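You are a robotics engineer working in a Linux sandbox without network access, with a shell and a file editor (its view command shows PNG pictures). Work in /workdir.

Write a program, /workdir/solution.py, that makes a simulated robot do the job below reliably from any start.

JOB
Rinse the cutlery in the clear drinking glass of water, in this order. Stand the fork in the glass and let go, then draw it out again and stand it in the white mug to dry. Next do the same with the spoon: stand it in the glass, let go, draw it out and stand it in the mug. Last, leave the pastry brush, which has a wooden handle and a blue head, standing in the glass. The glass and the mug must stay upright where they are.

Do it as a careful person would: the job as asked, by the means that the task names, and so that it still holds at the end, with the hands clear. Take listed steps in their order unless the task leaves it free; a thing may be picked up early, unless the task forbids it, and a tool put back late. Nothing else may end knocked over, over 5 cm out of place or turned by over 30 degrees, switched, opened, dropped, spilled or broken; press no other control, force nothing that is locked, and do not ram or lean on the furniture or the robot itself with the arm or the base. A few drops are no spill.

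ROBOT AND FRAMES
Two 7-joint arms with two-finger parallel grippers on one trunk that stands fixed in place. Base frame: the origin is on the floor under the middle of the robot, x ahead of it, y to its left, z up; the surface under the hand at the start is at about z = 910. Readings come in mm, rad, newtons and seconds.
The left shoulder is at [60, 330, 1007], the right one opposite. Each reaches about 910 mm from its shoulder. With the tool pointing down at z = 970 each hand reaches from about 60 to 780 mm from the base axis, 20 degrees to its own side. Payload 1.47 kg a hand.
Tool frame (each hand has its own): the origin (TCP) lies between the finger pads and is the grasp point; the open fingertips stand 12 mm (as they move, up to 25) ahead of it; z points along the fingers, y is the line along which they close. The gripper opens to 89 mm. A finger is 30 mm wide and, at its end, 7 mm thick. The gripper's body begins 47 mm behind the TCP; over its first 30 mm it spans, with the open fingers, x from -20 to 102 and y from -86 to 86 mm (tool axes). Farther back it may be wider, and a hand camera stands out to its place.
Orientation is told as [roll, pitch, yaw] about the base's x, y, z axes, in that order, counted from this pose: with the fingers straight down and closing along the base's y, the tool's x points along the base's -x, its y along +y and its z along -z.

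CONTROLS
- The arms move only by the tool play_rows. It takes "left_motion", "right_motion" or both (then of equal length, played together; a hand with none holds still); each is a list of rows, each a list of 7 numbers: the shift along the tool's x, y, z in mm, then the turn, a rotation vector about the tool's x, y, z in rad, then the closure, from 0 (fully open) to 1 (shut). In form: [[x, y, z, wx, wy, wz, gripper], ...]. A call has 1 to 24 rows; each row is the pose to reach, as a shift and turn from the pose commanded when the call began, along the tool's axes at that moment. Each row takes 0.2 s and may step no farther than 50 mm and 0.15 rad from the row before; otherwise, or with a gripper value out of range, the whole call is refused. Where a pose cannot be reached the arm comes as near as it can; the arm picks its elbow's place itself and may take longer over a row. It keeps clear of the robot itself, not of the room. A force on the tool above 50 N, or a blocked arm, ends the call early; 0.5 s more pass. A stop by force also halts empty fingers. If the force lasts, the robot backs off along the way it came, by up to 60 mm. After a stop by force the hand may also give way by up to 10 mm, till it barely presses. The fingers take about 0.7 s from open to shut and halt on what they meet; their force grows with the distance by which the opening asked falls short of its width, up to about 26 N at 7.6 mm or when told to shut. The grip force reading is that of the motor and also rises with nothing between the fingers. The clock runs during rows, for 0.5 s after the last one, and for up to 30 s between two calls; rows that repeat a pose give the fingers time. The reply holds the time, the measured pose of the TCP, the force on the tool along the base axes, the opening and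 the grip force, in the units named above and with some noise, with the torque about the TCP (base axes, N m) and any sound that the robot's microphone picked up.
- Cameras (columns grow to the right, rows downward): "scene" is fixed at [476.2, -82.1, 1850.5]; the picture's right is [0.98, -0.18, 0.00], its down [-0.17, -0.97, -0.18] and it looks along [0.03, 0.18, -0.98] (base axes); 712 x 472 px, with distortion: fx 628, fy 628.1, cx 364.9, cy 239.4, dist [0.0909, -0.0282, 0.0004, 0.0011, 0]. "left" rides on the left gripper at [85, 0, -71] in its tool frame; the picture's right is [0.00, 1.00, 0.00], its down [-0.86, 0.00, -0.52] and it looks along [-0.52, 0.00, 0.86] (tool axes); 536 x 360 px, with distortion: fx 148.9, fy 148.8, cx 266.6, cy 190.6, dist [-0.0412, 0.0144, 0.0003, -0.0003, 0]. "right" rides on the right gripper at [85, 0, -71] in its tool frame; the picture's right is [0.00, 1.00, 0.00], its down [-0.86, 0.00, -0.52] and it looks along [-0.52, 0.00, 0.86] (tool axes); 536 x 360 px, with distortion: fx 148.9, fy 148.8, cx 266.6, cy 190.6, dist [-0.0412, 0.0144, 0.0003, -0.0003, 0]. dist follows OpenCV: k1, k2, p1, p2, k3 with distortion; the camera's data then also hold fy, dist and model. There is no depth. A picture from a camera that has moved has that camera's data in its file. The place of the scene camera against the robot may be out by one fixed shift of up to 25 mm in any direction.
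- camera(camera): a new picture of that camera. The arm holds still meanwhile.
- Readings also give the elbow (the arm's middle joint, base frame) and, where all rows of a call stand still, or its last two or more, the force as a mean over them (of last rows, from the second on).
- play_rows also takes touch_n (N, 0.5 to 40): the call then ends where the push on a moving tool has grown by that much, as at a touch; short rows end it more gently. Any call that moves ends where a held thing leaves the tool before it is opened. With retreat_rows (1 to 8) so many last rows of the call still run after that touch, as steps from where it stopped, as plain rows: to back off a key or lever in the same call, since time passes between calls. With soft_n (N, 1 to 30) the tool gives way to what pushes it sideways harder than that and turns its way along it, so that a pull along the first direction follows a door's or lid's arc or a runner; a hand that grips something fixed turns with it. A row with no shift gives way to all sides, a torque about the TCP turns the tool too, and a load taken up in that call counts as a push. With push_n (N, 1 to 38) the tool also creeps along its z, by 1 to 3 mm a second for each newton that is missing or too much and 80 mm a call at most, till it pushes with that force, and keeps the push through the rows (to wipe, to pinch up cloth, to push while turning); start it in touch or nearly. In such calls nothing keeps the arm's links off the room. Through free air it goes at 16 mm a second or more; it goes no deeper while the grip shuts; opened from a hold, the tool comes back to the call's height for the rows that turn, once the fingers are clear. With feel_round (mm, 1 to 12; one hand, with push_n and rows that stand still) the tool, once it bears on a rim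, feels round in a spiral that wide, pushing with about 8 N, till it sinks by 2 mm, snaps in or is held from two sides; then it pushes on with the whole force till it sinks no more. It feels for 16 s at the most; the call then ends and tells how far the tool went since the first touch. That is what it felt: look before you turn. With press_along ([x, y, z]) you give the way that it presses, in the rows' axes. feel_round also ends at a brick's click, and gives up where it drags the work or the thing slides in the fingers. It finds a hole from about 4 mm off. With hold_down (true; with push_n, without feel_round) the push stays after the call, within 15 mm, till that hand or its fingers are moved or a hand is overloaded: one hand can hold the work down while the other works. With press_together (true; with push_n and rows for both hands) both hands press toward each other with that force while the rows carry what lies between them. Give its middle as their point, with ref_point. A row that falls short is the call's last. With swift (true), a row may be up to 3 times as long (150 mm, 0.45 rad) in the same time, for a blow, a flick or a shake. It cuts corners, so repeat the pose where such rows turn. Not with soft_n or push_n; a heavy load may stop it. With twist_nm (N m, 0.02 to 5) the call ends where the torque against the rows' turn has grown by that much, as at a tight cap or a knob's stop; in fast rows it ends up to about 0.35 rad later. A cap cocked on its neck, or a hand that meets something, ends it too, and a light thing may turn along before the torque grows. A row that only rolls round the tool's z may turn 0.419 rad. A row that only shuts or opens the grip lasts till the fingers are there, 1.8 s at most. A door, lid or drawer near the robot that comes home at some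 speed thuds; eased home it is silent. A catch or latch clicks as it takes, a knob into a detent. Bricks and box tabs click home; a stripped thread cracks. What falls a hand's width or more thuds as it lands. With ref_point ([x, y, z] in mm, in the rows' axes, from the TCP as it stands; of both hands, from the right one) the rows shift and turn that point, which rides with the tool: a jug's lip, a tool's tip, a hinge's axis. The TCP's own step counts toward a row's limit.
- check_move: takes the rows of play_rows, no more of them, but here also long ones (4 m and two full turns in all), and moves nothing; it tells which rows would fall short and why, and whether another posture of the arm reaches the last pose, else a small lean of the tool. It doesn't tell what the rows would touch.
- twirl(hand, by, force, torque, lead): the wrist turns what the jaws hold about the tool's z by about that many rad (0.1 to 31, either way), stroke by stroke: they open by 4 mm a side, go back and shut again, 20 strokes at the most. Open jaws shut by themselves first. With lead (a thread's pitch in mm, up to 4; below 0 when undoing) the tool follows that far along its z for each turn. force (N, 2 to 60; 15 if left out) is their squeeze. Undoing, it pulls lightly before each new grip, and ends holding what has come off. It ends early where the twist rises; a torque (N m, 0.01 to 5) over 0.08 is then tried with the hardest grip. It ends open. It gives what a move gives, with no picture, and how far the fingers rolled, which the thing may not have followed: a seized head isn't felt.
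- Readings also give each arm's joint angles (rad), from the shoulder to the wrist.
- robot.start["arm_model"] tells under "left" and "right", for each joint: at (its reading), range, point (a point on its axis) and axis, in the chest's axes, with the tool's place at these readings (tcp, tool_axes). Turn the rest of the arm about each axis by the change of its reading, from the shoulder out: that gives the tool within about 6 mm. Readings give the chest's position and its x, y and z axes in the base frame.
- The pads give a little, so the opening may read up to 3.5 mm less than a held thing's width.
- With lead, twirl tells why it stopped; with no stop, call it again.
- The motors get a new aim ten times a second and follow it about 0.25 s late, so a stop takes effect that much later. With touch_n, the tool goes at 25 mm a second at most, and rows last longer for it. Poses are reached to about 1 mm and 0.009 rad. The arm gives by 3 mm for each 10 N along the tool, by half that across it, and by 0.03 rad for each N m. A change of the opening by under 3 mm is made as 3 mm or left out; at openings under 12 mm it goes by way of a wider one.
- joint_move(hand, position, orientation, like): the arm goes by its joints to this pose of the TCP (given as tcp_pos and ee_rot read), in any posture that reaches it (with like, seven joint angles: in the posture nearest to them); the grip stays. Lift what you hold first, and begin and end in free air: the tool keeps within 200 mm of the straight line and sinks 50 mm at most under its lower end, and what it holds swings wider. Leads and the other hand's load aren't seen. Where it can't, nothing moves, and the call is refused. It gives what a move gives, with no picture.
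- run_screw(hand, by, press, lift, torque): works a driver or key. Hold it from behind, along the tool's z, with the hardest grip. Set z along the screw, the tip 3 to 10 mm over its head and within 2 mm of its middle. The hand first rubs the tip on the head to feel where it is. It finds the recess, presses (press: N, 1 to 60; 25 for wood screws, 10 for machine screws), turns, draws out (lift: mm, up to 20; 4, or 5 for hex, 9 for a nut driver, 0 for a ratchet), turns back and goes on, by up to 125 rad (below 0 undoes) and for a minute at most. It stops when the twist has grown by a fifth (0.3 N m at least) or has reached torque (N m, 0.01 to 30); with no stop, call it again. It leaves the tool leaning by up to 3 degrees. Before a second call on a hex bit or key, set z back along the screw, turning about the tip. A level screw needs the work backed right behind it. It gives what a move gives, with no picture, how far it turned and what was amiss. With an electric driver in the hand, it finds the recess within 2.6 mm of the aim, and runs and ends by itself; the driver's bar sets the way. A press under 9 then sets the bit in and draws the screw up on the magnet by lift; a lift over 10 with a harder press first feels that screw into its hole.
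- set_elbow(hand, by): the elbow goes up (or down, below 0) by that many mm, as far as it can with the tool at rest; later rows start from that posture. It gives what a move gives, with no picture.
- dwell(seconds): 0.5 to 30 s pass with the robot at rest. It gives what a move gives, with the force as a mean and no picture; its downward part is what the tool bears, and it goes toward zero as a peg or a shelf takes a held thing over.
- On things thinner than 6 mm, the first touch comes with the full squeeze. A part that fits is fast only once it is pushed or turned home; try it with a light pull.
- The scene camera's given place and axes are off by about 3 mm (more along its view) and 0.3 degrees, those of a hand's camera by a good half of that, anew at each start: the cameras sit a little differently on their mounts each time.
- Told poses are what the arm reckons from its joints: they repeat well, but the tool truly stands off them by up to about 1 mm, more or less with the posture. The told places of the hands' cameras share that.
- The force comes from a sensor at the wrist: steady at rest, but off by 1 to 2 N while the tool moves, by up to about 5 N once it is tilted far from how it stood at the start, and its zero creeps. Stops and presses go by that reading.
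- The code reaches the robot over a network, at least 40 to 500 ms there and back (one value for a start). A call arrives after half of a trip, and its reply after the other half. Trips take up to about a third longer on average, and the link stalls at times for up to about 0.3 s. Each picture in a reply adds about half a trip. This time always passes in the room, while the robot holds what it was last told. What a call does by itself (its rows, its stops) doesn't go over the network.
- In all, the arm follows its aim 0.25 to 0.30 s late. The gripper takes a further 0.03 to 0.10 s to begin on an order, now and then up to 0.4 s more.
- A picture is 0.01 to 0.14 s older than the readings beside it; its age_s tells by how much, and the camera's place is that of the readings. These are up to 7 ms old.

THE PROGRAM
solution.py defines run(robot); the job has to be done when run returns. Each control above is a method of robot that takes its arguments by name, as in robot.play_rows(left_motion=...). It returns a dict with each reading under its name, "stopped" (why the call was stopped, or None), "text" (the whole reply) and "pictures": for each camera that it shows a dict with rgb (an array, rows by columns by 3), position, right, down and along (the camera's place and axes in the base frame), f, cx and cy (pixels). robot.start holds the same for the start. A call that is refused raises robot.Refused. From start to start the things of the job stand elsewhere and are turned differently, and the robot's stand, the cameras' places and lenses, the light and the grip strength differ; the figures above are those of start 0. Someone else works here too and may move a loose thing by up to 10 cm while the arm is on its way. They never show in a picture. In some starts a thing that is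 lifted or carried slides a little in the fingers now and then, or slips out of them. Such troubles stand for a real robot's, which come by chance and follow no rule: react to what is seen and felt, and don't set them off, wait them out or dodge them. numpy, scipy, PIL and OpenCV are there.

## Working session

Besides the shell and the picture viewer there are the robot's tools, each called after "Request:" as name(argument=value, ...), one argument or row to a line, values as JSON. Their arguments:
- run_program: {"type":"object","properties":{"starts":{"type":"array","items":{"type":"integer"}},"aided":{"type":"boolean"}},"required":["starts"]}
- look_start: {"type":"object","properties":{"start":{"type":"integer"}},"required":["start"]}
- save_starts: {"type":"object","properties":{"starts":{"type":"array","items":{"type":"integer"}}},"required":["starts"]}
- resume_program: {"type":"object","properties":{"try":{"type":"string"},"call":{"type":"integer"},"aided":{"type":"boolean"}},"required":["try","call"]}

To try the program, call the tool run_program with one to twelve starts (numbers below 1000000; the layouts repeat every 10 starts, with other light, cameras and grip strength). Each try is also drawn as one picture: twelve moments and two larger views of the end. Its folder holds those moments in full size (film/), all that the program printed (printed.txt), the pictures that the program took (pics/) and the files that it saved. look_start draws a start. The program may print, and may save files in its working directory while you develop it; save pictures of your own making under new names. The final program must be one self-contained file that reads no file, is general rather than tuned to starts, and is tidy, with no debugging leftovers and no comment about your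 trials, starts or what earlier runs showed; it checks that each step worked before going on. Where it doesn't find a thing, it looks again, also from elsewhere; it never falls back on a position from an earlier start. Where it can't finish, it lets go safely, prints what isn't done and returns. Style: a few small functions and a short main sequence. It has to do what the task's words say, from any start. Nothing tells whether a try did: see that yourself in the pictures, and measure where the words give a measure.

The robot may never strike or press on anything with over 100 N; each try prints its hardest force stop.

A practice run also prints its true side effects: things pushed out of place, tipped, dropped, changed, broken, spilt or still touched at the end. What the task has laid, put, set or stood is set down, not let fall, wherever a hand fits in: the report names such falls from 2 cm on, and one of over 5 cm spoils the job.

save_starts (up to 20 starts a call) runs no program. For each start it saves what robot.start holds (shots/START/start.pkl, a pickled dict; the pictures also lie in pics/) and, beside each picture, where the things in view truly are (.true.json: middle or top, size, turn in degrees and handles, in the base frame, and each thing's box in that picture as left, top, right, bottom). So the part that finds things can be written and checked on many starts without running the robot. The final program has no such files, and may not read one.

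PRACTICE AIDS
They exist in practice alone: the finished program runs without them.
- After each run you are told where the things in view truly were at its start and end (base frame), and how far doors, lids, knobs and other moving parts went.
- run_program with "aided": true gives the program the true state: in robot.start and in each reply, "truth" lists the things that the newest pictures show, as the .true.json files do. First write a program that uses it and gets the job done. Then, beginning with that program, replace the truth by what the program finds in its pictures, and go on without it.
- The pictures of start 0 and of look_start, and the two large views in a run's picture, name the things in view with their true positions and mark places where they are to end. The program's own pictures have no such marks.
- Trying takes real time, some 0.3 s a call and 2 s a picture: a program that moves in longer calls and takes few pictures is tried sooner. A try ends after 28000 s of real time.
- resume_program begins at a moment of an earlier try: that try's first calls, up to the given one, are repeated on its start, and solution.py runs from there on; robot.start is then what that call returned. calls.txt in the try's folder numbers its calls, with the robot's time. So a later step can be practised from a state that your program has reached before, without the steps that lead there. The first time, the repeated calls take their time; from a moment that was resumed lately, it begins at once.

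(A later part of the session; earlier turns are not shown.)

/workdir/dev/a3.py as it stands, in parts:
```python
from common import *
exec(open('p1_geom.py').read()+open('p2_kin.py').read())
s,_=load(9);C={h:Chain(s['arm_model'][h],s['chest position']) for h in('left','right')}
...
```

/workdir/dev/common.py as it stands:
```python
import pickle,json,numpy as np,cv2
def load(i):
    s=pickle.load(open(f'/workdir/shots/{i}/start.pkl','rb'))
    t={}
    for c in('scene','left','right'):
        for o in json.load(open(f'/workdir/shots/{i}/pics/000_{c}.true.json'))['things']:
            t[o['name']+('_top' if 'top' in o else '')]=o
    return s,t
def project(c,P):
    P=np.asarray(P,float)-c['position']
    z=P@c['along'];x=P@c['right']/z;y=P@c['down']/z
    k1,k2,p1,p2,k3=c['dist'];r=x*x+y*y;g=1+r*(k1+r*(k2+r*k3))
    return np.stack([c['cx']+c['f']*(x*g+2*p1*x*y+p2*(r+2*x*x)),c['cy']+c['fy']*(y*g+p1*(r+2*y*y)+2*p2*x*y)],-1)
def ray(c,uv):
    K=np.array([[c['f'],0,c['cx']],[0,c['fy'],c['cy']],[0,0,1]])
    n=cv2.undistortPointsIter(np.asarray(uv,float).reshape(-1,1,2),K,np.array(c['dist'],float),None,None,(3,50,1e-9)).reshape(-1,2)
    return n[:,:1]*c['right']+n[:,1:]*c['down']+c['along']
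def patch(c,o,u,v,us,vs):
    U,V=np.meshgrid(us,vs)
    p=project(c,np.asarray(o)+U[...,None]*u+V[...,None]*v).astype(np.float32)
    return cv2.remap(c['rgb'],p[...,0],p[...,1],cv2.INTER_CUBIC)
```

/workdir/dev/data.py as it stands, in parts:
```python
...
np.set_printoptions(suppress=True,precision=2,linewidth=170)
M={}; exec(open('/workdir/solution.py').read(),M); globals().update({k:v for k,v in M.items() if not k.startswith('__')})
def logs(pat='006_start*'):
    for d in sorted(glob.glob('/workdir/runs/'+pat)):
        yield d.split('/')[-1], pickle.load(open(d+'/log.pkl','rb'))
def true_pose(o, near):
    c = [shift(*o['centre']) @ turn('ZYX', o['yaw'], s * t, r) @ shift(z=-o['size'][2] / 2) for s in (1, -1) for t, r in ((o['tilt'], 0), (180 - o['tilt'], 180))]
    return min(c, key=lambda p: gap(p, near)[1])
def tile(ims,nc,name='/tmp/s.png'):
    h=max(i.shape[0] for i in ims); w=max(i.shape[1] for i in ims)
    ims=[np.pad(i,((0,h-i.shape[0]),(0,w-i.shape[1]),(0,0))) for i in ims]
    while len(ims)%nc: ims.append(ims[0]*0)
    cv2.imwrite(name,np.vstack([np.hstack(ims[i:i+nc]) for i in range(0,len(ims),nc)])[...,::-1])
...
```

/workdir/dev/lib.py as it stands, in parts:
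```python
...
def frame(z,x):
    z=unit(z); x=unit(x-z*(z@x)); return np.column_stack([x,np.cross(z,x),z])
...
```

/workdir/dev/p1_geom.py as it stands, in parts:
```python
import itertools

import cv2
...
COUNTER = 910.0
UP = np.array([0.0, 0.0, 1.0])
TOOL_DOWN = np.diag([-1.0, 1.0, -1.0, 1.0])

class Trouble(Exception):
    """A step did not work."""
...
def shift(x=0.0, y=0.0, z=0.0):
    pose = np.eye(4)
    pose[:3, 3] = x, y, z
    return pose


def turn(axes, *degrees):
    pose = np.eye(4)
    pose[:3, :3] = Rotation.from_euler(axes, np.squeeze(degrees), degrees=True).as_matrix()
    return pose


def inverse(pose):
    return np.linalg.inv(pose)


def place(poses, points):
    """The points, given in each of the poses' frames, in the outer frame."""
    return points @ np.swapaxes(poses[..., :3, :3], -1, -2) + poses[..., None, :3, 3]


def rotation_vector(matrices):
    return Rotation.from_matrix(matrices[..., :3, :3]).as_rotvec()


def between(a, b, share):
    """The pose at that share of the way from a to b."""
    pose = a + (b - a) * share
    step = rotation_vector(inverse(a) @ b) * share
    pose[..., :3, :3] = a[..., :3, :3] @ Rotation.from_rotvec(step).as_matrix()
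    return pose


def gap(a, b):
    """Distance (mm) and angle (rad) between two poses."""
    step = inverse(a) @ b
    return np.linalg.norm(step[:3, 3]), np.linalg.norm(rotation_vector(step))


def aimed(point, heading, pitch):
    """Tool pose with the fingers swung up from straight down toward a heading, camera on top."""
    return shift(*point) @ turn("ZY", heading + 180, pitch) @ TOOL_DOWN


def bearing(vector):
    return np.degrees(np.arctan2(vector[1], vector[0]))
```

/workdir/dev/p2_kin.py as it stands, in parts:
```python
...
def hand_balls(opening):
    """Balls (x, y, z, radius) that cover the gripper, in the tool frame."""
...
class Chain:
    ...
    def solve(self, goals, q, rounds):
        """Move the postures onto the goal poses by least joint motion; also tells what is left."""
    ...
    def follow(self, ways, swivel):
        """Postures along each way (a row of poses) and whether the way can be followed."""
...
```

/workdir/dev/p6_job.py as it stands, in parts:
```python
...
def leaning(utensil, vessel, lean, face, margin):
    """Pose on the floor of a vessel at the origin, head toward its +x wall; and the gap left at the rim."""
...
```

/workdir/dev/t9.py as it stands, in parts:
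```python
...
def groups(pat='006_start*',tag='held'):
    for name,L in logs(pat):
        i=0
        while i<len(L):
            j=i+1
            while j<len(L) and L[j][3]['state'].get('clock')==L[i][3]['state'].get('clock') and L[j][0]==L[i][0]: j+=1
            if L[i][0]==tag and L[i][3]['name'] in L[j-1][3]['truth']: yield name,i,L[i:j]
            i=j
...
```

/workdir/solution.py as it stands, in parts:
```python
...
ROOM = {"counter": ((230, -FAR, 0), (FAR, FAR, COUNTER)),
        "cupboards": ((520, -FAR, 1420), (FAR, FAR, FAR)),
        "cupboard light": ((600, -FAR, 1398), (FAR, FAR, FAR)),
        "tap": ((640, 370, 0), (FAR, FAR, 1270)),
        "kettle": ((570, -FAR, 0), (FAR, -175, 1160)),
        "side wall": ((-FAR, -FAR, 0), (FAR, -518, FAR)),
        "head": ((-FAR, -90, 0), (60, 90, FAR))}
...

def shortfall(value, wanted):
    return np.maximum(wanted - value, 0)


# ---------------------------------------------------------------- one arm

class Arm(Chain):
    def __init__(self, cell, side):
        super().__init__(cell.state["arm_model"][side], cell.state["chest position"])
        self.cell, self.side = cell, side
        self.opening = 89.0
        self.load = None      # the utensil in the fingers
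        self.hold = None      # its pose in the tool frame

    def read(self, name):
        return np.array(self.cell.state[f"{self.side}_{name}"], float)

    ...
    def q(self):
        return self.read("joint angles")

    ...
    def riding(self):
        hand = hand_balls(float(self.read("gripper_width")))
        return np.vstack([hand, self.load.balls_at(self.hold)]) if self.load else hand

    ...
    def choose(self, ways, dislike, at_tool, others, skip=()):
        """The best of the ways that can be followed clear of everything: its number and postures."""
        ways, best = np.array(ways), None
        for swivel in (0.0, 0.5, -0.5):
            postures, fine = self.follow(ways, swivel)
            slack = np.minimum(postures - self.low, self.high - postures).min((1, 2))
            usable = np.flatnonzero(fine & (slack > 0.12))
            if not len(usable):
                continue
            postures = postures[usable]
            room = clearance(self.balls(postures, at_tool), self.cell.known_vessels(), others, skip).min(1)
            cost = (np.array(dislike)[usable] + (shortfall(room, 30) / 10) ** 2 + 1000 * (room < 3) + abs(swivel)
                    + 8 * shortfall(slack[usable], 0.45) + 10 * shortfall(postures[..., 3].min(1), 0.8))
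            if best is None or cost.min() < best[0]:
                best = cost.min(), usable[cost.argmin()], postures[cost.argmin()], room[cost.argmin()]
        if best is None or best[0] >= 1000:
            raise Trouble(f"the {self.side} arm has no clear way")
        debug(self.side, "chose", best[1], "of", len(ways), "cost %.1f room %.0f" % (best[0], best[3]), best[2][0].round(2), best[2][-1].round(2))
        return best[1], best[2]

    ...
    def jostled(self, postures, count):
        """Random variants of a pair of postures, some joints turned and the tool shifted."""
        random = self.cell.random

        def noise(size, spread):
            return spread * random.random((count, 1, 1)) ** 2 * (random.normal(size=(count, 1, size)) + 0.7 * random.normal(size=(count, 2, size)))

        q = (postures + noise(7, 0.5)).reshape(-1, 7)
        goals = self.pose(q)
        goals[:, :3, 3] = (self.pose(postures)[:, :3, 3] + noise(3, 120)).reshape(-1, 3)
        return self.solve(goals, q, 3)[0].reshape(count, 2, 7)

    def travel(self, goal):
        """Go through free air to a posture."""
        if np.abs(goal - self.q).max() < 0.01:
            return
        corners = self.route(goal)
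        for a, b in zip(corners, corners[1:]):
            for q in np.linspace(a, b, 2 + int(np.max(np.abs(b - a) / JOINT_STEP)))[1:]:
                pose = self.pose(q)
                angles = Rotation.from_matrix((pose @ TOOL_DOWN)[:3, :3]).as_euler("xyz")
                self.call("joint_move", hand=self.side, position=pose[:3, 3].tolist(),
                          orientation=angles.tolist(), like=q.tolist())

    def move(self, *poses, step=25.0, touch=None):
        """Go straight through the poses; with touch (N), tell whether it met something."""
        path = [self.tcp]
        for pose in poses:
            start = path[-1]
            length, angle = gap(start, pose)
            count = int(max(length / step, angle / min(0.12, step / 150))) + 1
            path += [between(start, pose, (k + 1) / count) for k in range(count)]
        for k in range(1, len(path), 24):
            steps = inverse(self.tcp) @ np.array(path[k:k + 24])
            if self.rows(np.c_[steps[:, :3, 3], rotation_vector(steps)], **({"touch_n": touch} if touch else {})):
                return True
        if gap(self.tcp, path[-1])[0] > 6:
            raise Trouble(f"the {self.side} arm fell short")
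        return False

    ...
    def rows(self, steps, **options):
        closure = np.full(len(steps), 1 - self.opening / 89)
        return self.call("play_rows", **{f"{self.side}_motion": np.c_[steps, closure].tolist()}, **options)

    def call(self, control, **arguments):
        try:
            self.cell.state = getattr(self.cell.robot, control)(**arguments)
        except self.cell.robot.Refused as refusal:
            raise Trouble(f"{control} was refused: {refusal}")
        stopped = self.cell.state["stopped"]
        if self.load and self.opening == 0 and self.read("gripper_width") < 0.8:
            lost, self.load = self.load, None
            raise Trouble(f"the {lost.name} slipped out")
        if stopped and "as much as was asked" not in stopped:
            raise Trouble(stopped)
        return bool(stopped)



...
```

View /tmp/s.png

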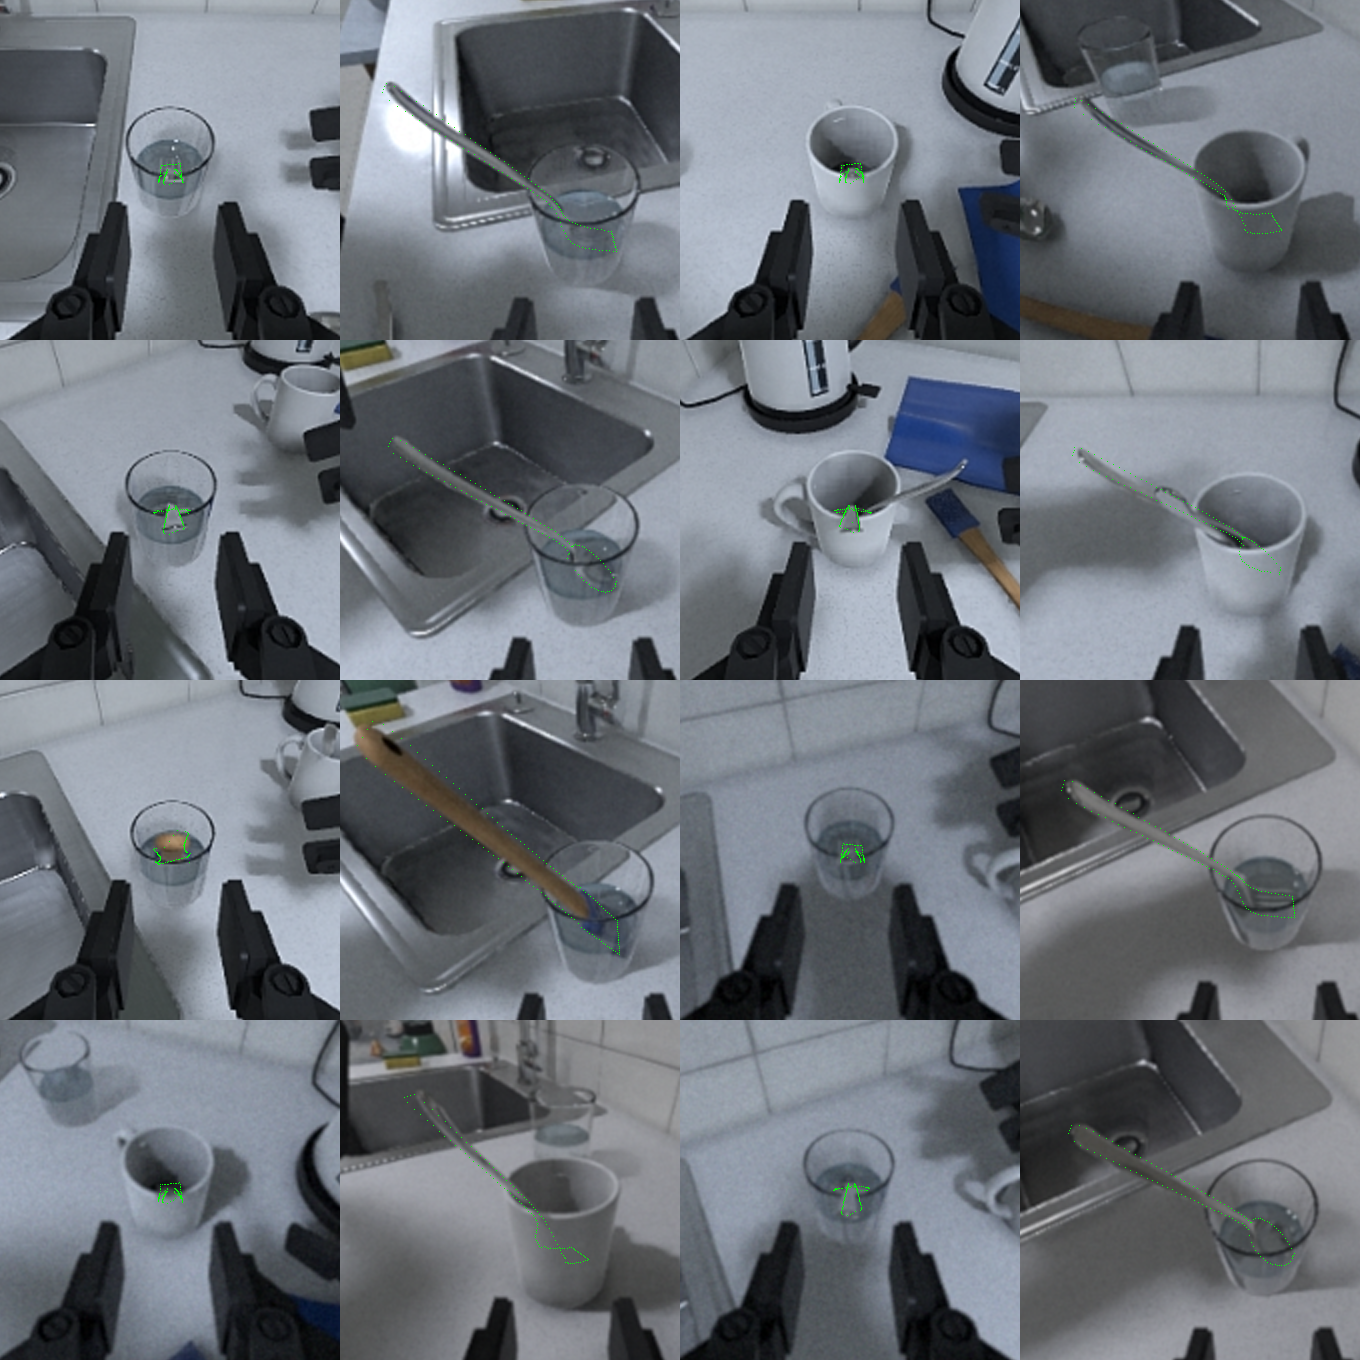

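```bash
cd /workdir/dev; cat > t12.py <<'E'
from t9 import *
S={}
for name,i,G in groups(tag='standing'):
    if len(G)<2: continue
    info=G[-1][3]; u=U[info['name']]; true=true_pose(info['truth'][u.name],info['pose'])
    ves=min(info['vessels'],key=lambda k:np.linalg.norm(info['vessels'][k]-true[:2,3]))
    P=turn('Z',-bearing(true[:3,0]))@shift(*-info['vessels'][ves])@true
    S.setdefault((u.name,ves),[]).append(np.r_[place(P,u.spine[[5,-1]])[:,[0,2]].ravel(),info['truth'][u.name]['tilt']])
for (n,ves),a in S.items():
    u=U[n]; v=glass if ves=='glass' else mug
    print(n,ves,'seen',np.median(a,0))
    for mg,gp in((2.5,2.5),(1,1),(0,0),(0,-1)):
        rest=max(a for a in np.arange(10,55,.5) if leaning(u,v,a,0,mg)[1]>gp); P=leaning(u,v,rest,0,mg)[0]
        print('     ',mg,gp,place(P,u.spine[[5,-1]])[:,[0,2]].ravel(),90-rest)
for name,L in logs():
    o=[]
    for i in range(len(L)-2):
        if L[i][1]=='right' and L[i+2][1]=='right' and np.allclose(L[i][2]['position'],L[i+2][2]['position'],atol=.5):
            a,b=(cv2.GaussianBlur(L[k][2]['rgb'].astype(np.float32),(0,0),.7) for k in(i,i+2)); g=np.median((a+1)/(b+1)); o.append((round(float(g),2),round(float(np.median(np.abs(a-g*b).max(2))),1)))
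    print(name,o[:9])
E
python t12.py
```

```text
fork glass seen [ -80.59 1064.29   29.48  922.61   58.  ]
      2.5 2.5 [ -79.51 1068.03   25.54  922.6 ] 60.0
      1 1 [ -80.52 1066.2    27.05  922.62] 59.0
      0 0 [ -82.   1064.31   28.07  922.64] 58.0
      0 -1 [ -84.44 1062.39   28.08  922.65] 57.0
fork mug seen [ -73.64 1064.     31.18  917.57   60.  ]
      2.5 2.5 [ -71.29 1066.57   28.63  917.56] 62.0
      1 1 [ -72.36 1064.83   30.14  917.58] 61.0
      0 0 [ -73.9  1063.03   31.15  917.6 ] 60.0
      0 -1 [ -76.42 1061.2    31.16  917.62] 59.0
spoon glass seen [ -84.86 1052.26   31.3   923.23   52.  ]
      2.5 2.5 [ -83.6  1055.64   27.64  922.65] 54.0
      1 1 [ -85.53 1052.71   29.16  922.67] 52.5
      0 0 [ -85.65 1051.71   30.17  922.68] 52.0
      0 -1 [ -85.65 1051.71   30.17  922.68] 52.0
spoon mug seen [ -76.02 1053.95   32.89  919.03   55.  ]
      2.5 2.5 [ -73.6  1056.23   30.53  917.6 ] 57.0
      1 1 [ -76.85 1052.55   32.05  917.63] 55.0
      0 0 [ -75.85 1052.55   33.05  917.63] 55.0
      0 -1 [ -77.02 1051.6    33.06  917.64] 54.5
pastry brush glass seen [ -83.05 1081.02   24.6   925.63   55.  ]
      2.5 2.5 [ -76.4  1086.88   19.95  924.28] 59.5
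      1 1 [ -80.41 1083.55   21.56  924.42] 57.5
      0 0 [ -80.77 1082.69   22.59  924.45] 57.0
      0 -1 [ -83.46 1080.92   22.64  924.52] 56.0
006_start20 [(1.03, 2.0), (0.97, 2.5), (0.95, 2.6), (1.03, 2.3), (1.07, 3.1), (0.93, 4.1), (1.06, 2.7), (1.0, 2.1), (1.08, 2.5)]
006_start21 [(0.96, 2.0), (0.97, 2.3), (1.04, 2.3), (0.99, 2.1), (0.93, 2.3), (1.08, 2.8), (1.1, 2.8), (1.01, 1.8), (0.96, 2.5)]
006_start22 [(0.97, 2.4), (1.02, 3.0), (1.02, 3.3), (0.96, 2.9), (1.01, 2.6), (0.99, 3.2), (0.97, 3.7), (0.96, 2.2), (1.06, 2.5)]
006_start23 [(0.98, 1.7), (1.03, 2.5), (0.92, 1.7), (1.08, 2.1), (0.95, 1.6), (1.0, 2.6), (1.04, 2.9), (0.9, 1.7), (0.97, 3.3)]
006_start24 [(1.01, 1.6), (0.96, 2.0), (1.0, 1.9), (1.08, 2.2), (0.97, 1.7), (1.03, 3.5), (1.01, 5.8), (0.95, 1.8), (0.92, 2.2)]
006_start25 [(1.04, 1.6), (1.04, 3.7), (1.1, 3.1), (0.88, 3.8), (0.99, 2.1), (1.01, 2.8), (1.03, 3.4), (1.0, 1.8), (1.08, 3.2)]
006_start26 [(0.98, 1.2), (1.09, 1.9), (0.86, 1.6), (1.06, 1.6), (0.96, 1.3), (1.08, 2.4), (0.96, 2.9), (1.01, 1.2), (1.03, 1.8)]
006_start27 [(0.91, 2.1), (1.11, 3.3), (0.98, 2.6), (0.94, 2.5), (1.1, 2.9), (0.94, 2.9), (0.99, 2.5), (0.98, 2.2), (1.08, 3.0)]
006_start28 [(0.96, 2.6), (0.98, 3.7), (1.01, 3.3), (0.92, 3.4)]
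006_start29 [(1.0, 3.0), (1.04, 3.4), (1.04, 3.6), (0.9, 3.6), (1.02, 3.9), (0.91, 5.0), (0.92, 3.5), (0.98, 3.2), (1.13, 3.8)]
```

```bash
cd /workdir/dev; mkdir -p old; cp p*.py build.sh old/; cp ../solution.py old/solution_aided.py
python - <<'E'
s=open('p1_geom.py').read()
s=s.replace("import itertools\n","import copy\nimport itertools\n").replace("UP = np.array([0.0, 0.0, 1.0])\n","")
s=s.replace('''def inverse(pose):''','''def shifts(x=0.0, y=0.0, z=0.0):
    offsets = np.stack(np.broadcast_arrays(x, y, z), -1)
    poses = np.tile(np.eye(4), (len(offsets), 1, 1))
    poses[:, :3, 3] = offsets
    return poses


def turns(axis, degrees):
    poses = np.tile(np.eye(4), (len(degrees), 1, 1))
    poses[:, :3, :3] = Rotation.from_euler(axis, np.c_[degrees], degrees=True).as_matrix()
    return poses


def inverse(pose):''')
s+='''

def shortfall(value, wanted):
    return np.maximum(wanted - value, 0)
'''
open('p1_geom.py','w').write(s)
E
cat > p3_things.py <<'E'


# ---------------------------------------------------------------- the things

def strokes(line, edge=0, rise=0, warm=0, dark=0):
    """Rows (start, end, weights) that trace a line, with the weight of each clue that is sought along it."""
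    return np.c_[line[:-1], line[1:], np.tile([edge, rise, warm, dark], (len(line) - 1, 1))]


class Thing:
    def __init__(self, name, sure):
        self.name = name
        self.sure = sure      # the grade from which a match counts
        self.pose = None      # in the base frame, while no hand holds it
        self.lost = True      # whether it has to be sought
        self.sought = 0       # how many outlooks have been tried for it
        self.vessel = None    # the vessel that it stands in

    @property
    def centre(self):
        return self.pose[:2, 3]


class Utensil(Thing):
    """Own frame: x runs from the handle to the head, z = 0 is the top that it lies on."""

    half_turn = 180

    def __init__(self, name, sure, neck, thickness, stations):
        super().__init__(name, sure)
        self.neck, self.dropped = neck, False
        stations = np.array(stations, float)
        self.along = np.linspace(stations[0, 0], stations[-1, 0], 60)
        self.half, self.edge, keel = (np.interp(self.along, stations[:, 0], stations[:, k]) for k in (1, 2, 3))
        corners = [self.line(side * self.half, self.edge + face * thickness / 2) for side in (-1, 1) for face in (-1, 1)]
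        self.sections = np.stack(corners + [self.line(0, keel - thickness / 2)], 1)
        self.spine = self.line(0, self.edge)
        self.balls = np.c_[self.spine, self.half + 4][np.linspace(2, 57, 11).astype(int)]
        self.marks = None

    def line(self, y, z):
        return np.stack(np.broadcast_arrays(self.along, y, z), 1)

    def at(self, along):
        return np.array([along, 0, np.interp(along, self.along, self.edge)])

    def width(self, along):
        return 2 * np.interp(along, self.along, self.half)

    def balls_at(self, pose):
        return np.c_[place(pose, self.balls[:, :3]), self.balls[:, 3]]

    def outline(self, eye):
        """Strokes of its silhouette and marks, seen from a point of its own frame."""
        across = np.cross(np.gradient(self.spine, axis=0), self.spine - eye)
        reach = (self.sections * across[:, None]).sum(2)
        one, other = (self.sections[np.arange(60), pick(reach, 1)] for pick in (np.argmin, np.argmax))
        ends = np.linspace(other[0], one[0], 4), np.linspace(one[-1], other[-1], 2 + int(self.half[-1]))
        edges = np.vstack([strokes(line, edge=1, rise=0.5) for line in (one, other[::-1], *ends)])
        edges[edges[:, 0] > 20, 6] = 3
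        return np.vstack([edges, self.marks])

    def handle_outline(self, eye):
        outline = self.outline(eye)
        return outline[outline[:, 0] < -5]


class Vessel(Thing):
    """Own frame: on the counter, under its axis."""

    half_turn = 0

    def __init__(self, name, sure, radius, floor, rim, bores, rings):
        super().__init__(name, sure)
        self.radius, self.floor, self.rim, self.bores = radius, COUNTER + floor, COUNTER + rim, bores
        circle = np.exp(2j * np.pi * np.arange(61) / 60)
        self.rings = np.vstack([strokes(np.c_[r * circle.real, r * circle.imag, np.full(61, rim)], **clues)
                                for r, clues in rings.items()])

    def bore(self, z):
        return np.interp(z, (self.floor, self.rim), self.bores)

    def outline(self, eye):
        return self.rings


def make_utensils():
    """A station is a place along the utensil, its half width, and the heights of its edge and keel."""
    fork = Utensil("fork", 0.4, -5, 2.4, [
        (-97.5, 2, 1.2, 1.2), (-94, 4.5, 1.4, 1.4), (-88, 5, 2, 2), (-50, 4.6, 6, 6), (-10, 3.4, 10, 10),
        (10, 2.8, 11, 11), (18, 3.2, 10, 10), (26, 6.5, 8, 8), (36, 10.8, 4.5, 4.5), (45, 12, 2, 2),
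        (53, 12.2, 1.2, 1.2), (65, 12, 3.5, 3.5), (80, 11.6, 10.5, 10.5), (97.5, 11, 21, 21)])
    spoon = Utensil("spoon", 0.4, 5, 2.2, [
        (-94.5, 2, 1.2, 1.2), (-91, 5, 1.5, 1.5), (-85, 5.5, 2.2, 2.2), (-26, 4.4, 11, 11), (10, 3.1, 16, 16),
        (22, 2.7, 17, 17), (31, 2.8, 15, 15), (34, 6, 13.5, 11), (38, 11.5, 12.5, 6.5), (48, 17, 12, 2.5),
        (62, 19.3, 12.5, 1), (78, 15.7, 13.5, 4), (89, 9, 14.5, 9), (94.5, 2, 15, 15)])
    brush = Utensil("pastry brush", 0.6, 0, 9, [
        (-103.5, 3, 5, 5), (-100, 7.5, 5, 5), (-94, 9.2, 5, 5), (-30, 8.6, 5, 5), (5, 10.5, 5, 5), (39, 14, 5, 5),
        (41, 17.5, 5.5, 5.5), (103, 17, 5.5, 5.5)])
    for steel in (fork, spoon):
        flanks = [strokes(steel.line(side * (steel.half + 8), steel.edge)[:34], dark=-0.7) for side in (-1, 1)]
        beyond = [strokes(steel.spine[end] + np.outer(np.arange(8, 42, 3), (way, 0, 0)), edge=-2, dark=-1.5)
                  for end, way in ((0, -1), (-1, 1))]
        steel.marks = np.vstack([strokes(steel.spine[:38], dark=0.5)] + flanks + beyond)
    brush.marks = np.vstack([strokes(brush.spine[:42], warm=2.5), strokes(brush.spine[43:], warm=-5)])
    return fork, spoon, brush


def make_vessels():
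    glass = Vessel("glass", 0.5, 42, 12, 92, (31, 37), {37: {"rise": -1}, 40.5: {"rise": 1}})
    mug = Vessel("mug", 0.6, 58, 7, 95, (34, 35), {34.5: {"rise": 1}, 39.5: {"edge": 0.6}})
    return glass, mug


def leaning(utensil, vessel, lean, face, margin):
    """Pose on the floor of a vessel at the origin, head toward its +x wall; and the gap left at the rim."""
    pose = turn("YX", 90 - lean, face)
    points = place(pose, utensil.sections.reshape(-1, 3))
    rise = vessel.floor - points[:, 2].min()
    x, y, z = points[points[:, 2] + rise < vessel.rim + 2].T
    reach = np.sqrt(vessel.bore(z + rise) ** 2 - y ** 2)
    ahead = (reach - x).min() - margin
    return shift(ahead, 0, rise) @ pose, (reach + x + ahead).min()


def resting(utensil, vessel, face, margin=0.0):
    """Pose leant so far that it comes within the margin of the rim."""
    poses = (leaning(utensil, vessel, lean, face, margin) for lean in np.arange(55, 10, -0.5))
    return next(pose for pose, spare in poses if spare > margin)


def way_in(utensil, vessel, lean, face):
    """Poses over the rim, on the floor, and leant to the rim, for a vessel at the origin."""
    spare = leaning(utensil, vessel, lean, face, 0)[1]
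    down = leaning(utensil, vessel, lean, face, np.clip(0.3 * spare, 4, 10))[0]
    over = shift(z=vessel.rim - vessel.floor + 28) @ down
    over[0, 3] -= place(over, utensil.spine[-8:]).mean(0)[0]
    return np.array([over, down, shift(z=1) @ resting(utensil, vessel, face, 2.5)])


def stance(pose):
    """The heading of a utensil, and its face: 0 if it is the right side up, else 180."""
    return bearing(pose[:3, 0]), 0 if pose[2, 2] > 0 else 180
E
cat > p3b_view.py <<'E'


# ---------------------------------------------------------------- matching outlines in pictures

class View:
    """A picture as maps: edge direction (2), brightness slope (2), warm colour, darkness, and being in sight."""

    def __init__(self, picture, arms):
        self.lens = picture
        self.eye = np.array(picture["position"], float)
        self.frame = np.eye(4)
        self.frame[:3] = np.array([picture[axis] for axis in ("right", "down", "along")]) @ shift(*-self.eye)[:3]
        rgb = cv2.GaussianBlur(picture["rgb"].astype(np.float32), (0, 0), 0.7)
        slope = cv2.Scharr(rgb, -1, 1, 0) + 1j * cv2.Scharr(rgb, -1, 0, 1)
        power = (np.abs(slope) ** 2).mean(2)
        power += 20 * np.quantile(power, 0.3) + 1
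        edge, rise = (slope ** 2).mean(2) / power, slope.mean(2) / np.sqrt(power)
        warm = np.log((rgb[..., 0] + 8) / (rgb[..., 2] + 8))
        warm = np.tanh((warm - np.median(warm)) / 0.4)
        self.grey = rgb.mean(2) + 8
        around = cv2.medianBlur(np.uint8(rgb.mean(2)), 61) + 8.0
        dark = np.tanh(np.log(around / self.grey) / 0.25).clip(-0.3)
        maps = np.dstack([edge.real, edge.imag, rise.real, rise.imag, warm, dark, np.ones_like(dark)])
        self.maps = {0: np.float32(maps * self.past(arms)[..., None])}

    def past(self, balls):
        """Mask of the pixels that look past the balls."""
        row, column = np.indices(self.grey.shape)[:, 1::4, 1::4]
        rays = np.dstack([column - self.lens["cx"], row - self.lens["cy"], np.full(row.shape, self.lens["f"])])
        centres = place(self.frame, balls[:, :3])
        grazing = (centres ** 2).sum(1) - balls[:, 3] ** 2
        ahead = rays / np.linalg.norm(rays, axis=2, keepdims=True) @ centres[grazing > 0].T
        return cv2.resize(np.float32((ahead < np.sqrt(grazing[grazing > 0])).all(2)), self.grey.shape[::-1])

    def since(self, before):
        """This view with only the slim things that were not there in an earlier one from the same place."""
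        change = 100 * np.log(self.grey / before.grey)
        change -= cv2.medianBlur(np.uint8(np.clip(change + 128.5, 0, 255)), 31) - 128.0
        change = np.float32(np.tanh((change / (5 * np.median(np.abs(change)) + 2)) ** 2))
        maps = self.maps[0].copy()
        maps[..., :2] *= cv2.dilate(change, np.ones((3, 3)))[..., None]
        maps[..., 2:4] = 0
        maps[..., 5] = change * maps[..., 6]
        view = copy.copy(self)
        view.maps = {0: maps}
        return view

    def pixels(self, poses, points):
        """Where the points of each pose show, as column + 1j * row."""
        x, y, z = np.moveaxis(place(np.float32(self.frame @ poses), np.float32(points)), -1, 0)
        k1, k2, p1, p2, k3, f, fy, cx, cy = map(float, [*self.lens["dist"], *map(self.lens.get, ("f", "fy", "cx", "cy"))])
        x, y = (np.clip(v / np.maximum(z, 1), -3, 3) for v in (x, y))
        r = np.minimum(x * x + y * y, 6)
        bulge = 1 + r * (k1 + r * (k2 + r * k3)) + 2 * (p1 * y + p2 * x)
        return cx + f * (x * bulge + p2 * r) + 1j * (cy + fy * (y * bulge + p1 * r))

    def match(self, outline, poses, blur):
        """Summed evidence for the outline at each pose, blurred by so many mm, and the most that there could be."""
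        depth = place(self.frame @ poses[len(poses) // 2], outline[:, :3])[:, 2].mean()
        blur = round(2 * blur * self.lens["f"] / max(depth, 100)) / 2
        if blur not in self.maps:
            self.maps[blur] = cv2.GaussianBlur(self.maps[0], (0, 0), blur)
        start, end = self.pixels(poses, outline[:, :3]), self.pixels(poses, outline[:, 3:6])
        middle, length = np.complex64(start + end) / 2, np.abs(end - start) + 1e-6
        normal = 1j * (end - start) / length
        seen = cv2.remap(self.maps[blur], middle.real.copy(), middle.imag.copy(), cv2.INTER_LINEAR)
        clues = (seen[..., 0] * (normal ** 2).real + seen[..., 1] * (normal ** 2).imag,
                 seen[..., 2] * normal.real + seen[..., 3] * normal.imag, seen[..., 4], seen[..., 5])
        length, weights = np.minimum(length, 2.5), np.float32(outline[:, 6:])
        found = sum((length * clue) @ weight for clue, weight in zip(clues, weights.T))
        return found, (length * (0.25 + 0.75 * seen[..., 6]) + 0.05) @ np.abs(weights).sum(1)


def grade(outline_from, views, poses, blur, stride=1):
    """For each pose, the share of the possible evidence that the views hold."""
    sums = 0
    for view in views:
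        outline = outline_from(place(inverse(poses[len(poses) // 2]), view.eye[None])[0])[::stride]
        parts = np.array_split(poses, 1 + len(poses) // 4000)
        sums = sums + np.hstack([view.match(outline, part, blur) for part in parts])
    return sums[0] / sums[1]


def search(outline_from, views, posed, spans, steps, pull=0.0, seeds=5):
    """Fits (grade, pose), best first, among posed(*values); the values keep within their spans, pulled toward zero."""
    def judge(values, blur, stride=1):
        far = (values / np.maximum(spans, steps)) ** 2
        return grade(outline_from, views, posed(*values.T), blur, stride) - pull * far.sum(1) - (far > 1.5).any(1)

    steps, random = np.array(steps, float), np.random.default_rng(0)
    grid = np.meshgrid(*(np.arange(-(span // step), span // step + 1) * step for span, step in zip(spans, steps)))
    grid = np.stack(grid, -1).reshape(-1, len(steps))
    coarse, fits = judge(grid, 3, 3), []
    for _ in range(seeds):
        best = grid[coarse.argmax()]
        coarse[(np.abs(grid - best) < 2.5 * steps).all(1)] = -9
        for size, blur in ((1, 2), (0.6, 1.2), (0.4, 0.7), (0.25, 0), (0.15, 0), (0.1, 0)):
            tries = best + size * steps * random.normal(size=(151, len(steps)))
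            tries[75] = best
            fine = judge(tries, blur)
            best = tries[fine.argmax()]
        fits.append((fine.max(), posed(*best[:, None])[0]))
    return sorted(fits, key=lambda fit: -fit[0])
E
cat > p4_arm.py <<'E'


# ---------------------------------------------------------------- keeping clear

FAR = 9000
ROOM = {"counter": ((230, -FAR, 0), (FAR, FAR, COUNTER)),
        "cupboards": ((520, -FAR, 1420), (FAR, FAR, FAR)),
        "cupboard light": ((600, -FAR, 1398), (FAR, FAR, FAR)),
        "tap": ((640, 370, 0), (FAR, FAR, 1270)),
        "kettle": ((570, -FAR, 0), (FAR, -175, 1160)),
        "side wall": ((-FAR, -FAR, 0), (FAR, -518, FAR)),
        "head": ((-FAR, -90, 0), (60, 90, FAR))}


def clearance(balls, vessels, others, touching=False):
    """Least gap of each posture's balls to the room, the vessels and other balls; touching lets slim parts meet the counter."""
    centres = np.float32(balls[..., :3])
    gaps = np.full(centres.shape[:-1], np.inf, np.float32)
    for name, (low, high) in ROOM.items():
        out = np.maximum(np.float32(low) - centres, centres - np.float32(high))
        away = np.linalg.norm(np.maximum(out, 0), axis=-1) + np.minimum(out.max(-1), 0)
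        gaps = np.minimum(gaps, away + 50 * (balls[..., 3] < 24) if touching and name == "counter" else away)
    for vessel in vessels:
        side = np.linalg.norm(centres[..., :2] - vessel.centre, axis=-1) - vessel.radius
        above = centres[..., 2] - vessel.rim
        away = np.hypot(np.maximum(side, 0), np.maximum(above, 0)) + np.minimum(np.maximum(side, above), 0)
        gaps = np.minimum(gaps, away)
    others = np.float32(others)
    squares = (centres ** 2).sum(-1)[..., None] + (others[:, :3] ** 2).sum(-1) - 2 * centres @ others[:, :3].T
    gaps = np.minimum(gaps, (np.sqrt(np.maximum(squares, 0)) - others[:, 3]).min(-1))
    return (gaps - balls[..., 3]).min(-1)


# ---------------------------------------------------------------- one arm

JOINT_STEP = np.array([0.35, 0.28, 0.35, 0.35, 0.6, 0.5, 0.9])


class Arm(Chain):
    def __init__(self, cell, side):
        super().__init__(cell.state["arm_model"][side], cell.state["chest position"])
        self.cell, self.side = cell, side
        self.opening = 89.0   # as last asked for
        self.parked = False
        self.load = None      # the utensil in the fingers
        self.hold = None      # its pose in the tool frame

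    def read(self, name):
        return np.array(self.cell.state[f"{self.side}_{name}"], float)

    @property
    def q(self):
        return self.read("joint angles")

    @property
    def tcp(self):
        return shift(*self.read("tcp_pos")) @ turn("xyz", *np.degrees(self.read("ee_rot"))) @ TOOL_DOWN

    @property
    def other(self):
        return self.cell.right if self.side == "left" else self.cell.left

    def hand(self):
        return hand_balls(float(self.read("gripper_width")))

    def riding(self):
        return np.vstack([self.hand(), self.load.balls_at(self.hold)]) if self.load else self.hand()

    def body(self):
        """Balls that cover the arm as it stands, without its load."""
        hand = self.hand()
        return np.vstack([self.balls(self.q, hand[:0]), np.c_[place(self.tcp, hand[:, :3]), hand[:, 3]]])

    def around(self):
        """Balls that cover the utensils and the other arm with its load."""
        return np.vstack([self.cell.loose_balls(), self.other.balls(self.other.q, self.other.riding())])

    def rate(self, ways, at_tool, others, touching=False):
        """Cost of each way (a row of tool poses), infinite unless it can be followed clear of all; and its postures."""
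        costs, chosen = np.full(len(ways), np.inf), np.zeros((len(ways), 3 * ways.shape[1] - 2, 7))
        for swivel in (0.0, 0.5, -0.5):
            postures, fine = self.follow(ways, swivel)
            slack = np.minimum(postures - self.low, self.high - postures).min((1, 2))
            usable = np.flatnonzero(fine & (slack > 0.12))
            q = postures[usable]
            room = clearance(self.balls(q, at_tool), self.cell.placed_vessels(), others, touching).min(1)
            cost = (np.where(room < 3, np.inf, (shortfall(room, 30) / 10) ** 2) + 8 * shortfall(slack[usable], 0.45)
                    + 10 * shortfall(q[..., 3].min(1), 0.8) + 10 * shortfall(np.abs(q[..., 5]).min(1), 0.3)
                    + 2 * np.abs(np.diff(q, axis=1)).sum(1).max(1) + 0.4 * np.linalg.norm(q[:, 0] - self.q, axis=1) + abs(swivel))
            better = cost < costs[usable]
            costs[usable[better]], chosen[usable[better]] = cost[better], q[better]
        return costs, chosen

    def go(self, ways, dislike, at_tool, others, touching=False):
        """Travel to the start of the best way that can be reached; tells its number and postures."""
        costs, postures = self.rate(np.array(ways), at_tool, others, touching)
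        costs += dislike + self.cell.setbacks * self.cell.random.random(len(costs))
        for _ in range(6):
            best = costs.argmin()
            if np.isinf(costs[best]):
                break
            if self.travel(postures[best, 0]):
                return best, postures[best]
            if self.other.load or self.other.parked:
                costs[np.abs(postures[:, 0] - postures[best, 0]).max(1) < 0.4] = np.inf
            else:
                self.other.park()
        raise Trouble(f"the {self.side} arm has no clear way")

    def park(self):
        if not self.parked:
            side = np.sign(self.points[0, 1])
            ways = [[aimed((250, side * 330, 1190), -side * heading, 25)] for heading in (30, 45)]
            self.go(ways, [0, 1], self.riding(), self.cell.loose_balls())
            self.parked = True

    def travel(self, goal):
        """Go through free air to a posture; tells whether it got there."""
        for _ in range(3):
            corners = self.route(goal)
            if corners is None:
                return False
            if all(self.swing(q) for a, b in zip(corners, corners[1:])
                   for q in np.linspace(a, b, 2 + int(np.max(np.abs(b - a) / JOINT_STEP)))[1:]):
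                return True
        return False

    def swing(self, q):
        """One short move by the joints; tells whether the arm took that posture."""
        pose = self.pose(q)
        angles = Rotation.from_matrix((pose @ TOOL_DOWN)[:3, :3]).as_euler("xyz")
        try:
            self.call("joint_move", hand=self.side, position=pose[:3, 3].tolist(), orientation=angles.tolist(), like=q.tolist())
        except self.cell.robot.Refused:
            return False
        return np.abs(self.q - q).max() < 0.45

    def route(self, goal):
        """Corner postures of a clear joint path to the goal, or None."""
        others, riding, vessels = self.around(), self.riding(), self.cell.placed_vessels()
        ends = clearance(self.balls(np.array([self.q, goal]), riding), vessels, others)
        if ends[1] < 3:
            return None
        ramp = 3 * np.arange(-1, 32)
        wanted = np.minimum(30, np.minimum(ends[0] + ramp, ends[1] + ramp[::-1]))

        def judge(corners):
            steps = np.linspace(corners[:, :-1], corners[:, 1:], 11, axis=2).reshape(len(corners), -1, 7)
            balls = self.balls(steps, riding)
            room = clearance(balls, vessels, others)
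            lack = shortfall(room, wanted)
            cost = np.linalg.norm(np.diff(corners, axis=1), axis=2).sum(1) + lack.max(1) / 2 + lack.mean(1)
            if self.load:
                carried = balls[:, :, -6, :3]
                cost += np.linalg.norm(carried - np.clip(carried, *CARRYING_SPACE), axis=2).mean(1) / 15
            best = cost.argmin()
            return corners[best], lack[best].max(), room[best].min()

        corners, lack, room = judge(np.linspace(self.q, goal, 4)[None])
        if lack < 1 and (not self.load or np.abs(goal - self.q).max() < 0.5):
            return corners[[0, -1]]
        for attempt in range(20):
            variants = np.repeat(corners[None], 50, 0)
            variants[1:, 1:3] = np.clip(self.jostled(corners[1:3], 49), self.low + 0.15, self.high - 0.15)
            corners, lack, room = judge(variants)
            if lack < 3 and attempt >= 3:
                break
        return corners if room >= min(8, ends.min() - 3) else None

    def jostled(self, postures, count):
        """Random variants of a pair of postures, some joints turned and the tool shifted."""
        random = self.cell.random

        def noise(size, spread):
            shared, own = random.normal(size=(count, 1, size)), random.normal(size=(count, 2, size))
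            return spread * random.random((count, 1, 1)) ** 2 * (shared + 0.7 * own)

        q = (postures + noise(7, 0.5)).reshape(-1, 7)
        goals = self.pose(q)
        goals[:, :3, 3] = (self.pose(postures)[:, :3, 3] + noise(3, 120)).reshape(-1, 3)
        return self.solve(goals, q, 3)[0].reshape(count, 2, 7)

    def move(self, *poses, step=15.0, touch=None):
        """Go straight through the poses; with touch (N), tell whether it met something."""
        path = [self.tcp]
        for pose in poses:
            start = path[-1]
            length, angle = gap(start, pose)
            count = int(max(length, 150 * angle) / step) + 1
            path += [between(start, pose, (k + 1) / count) for k in range(count)]
        for k in range(1, len(path), 24):
            steps = inverse(self.tcp) @ np.array(path[k:k + 24])
            if self.rows(np.c_[steps[:, :3, 3], rotation_vector(steps)], **({"touch_n": touch} if touch else {})):
                return True
        if gap(self.tcp, path[-1])[0] > 6:
            raise Trouble(f"the {self.side} arm fell short")
        return False

    def grip(self, opening):
        self.opening = opening
        self.rows(np.zeros((3, 6)))
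        return float(self.read("gripper_width"))

    def rows(self, steps, **options):
        closure = np.full(len(steps), 1 - self.opening / 89)
        return self.call("play_rows", **{f"{self.side}_motion": np.c_[steps, closure].tolist()}, **options)

    def call(self, control, **arguments):
        """Run a control; tells whether it ended at a touch."""
        self.cell.state = getattr(self.cell.robot, control)(**arguments)
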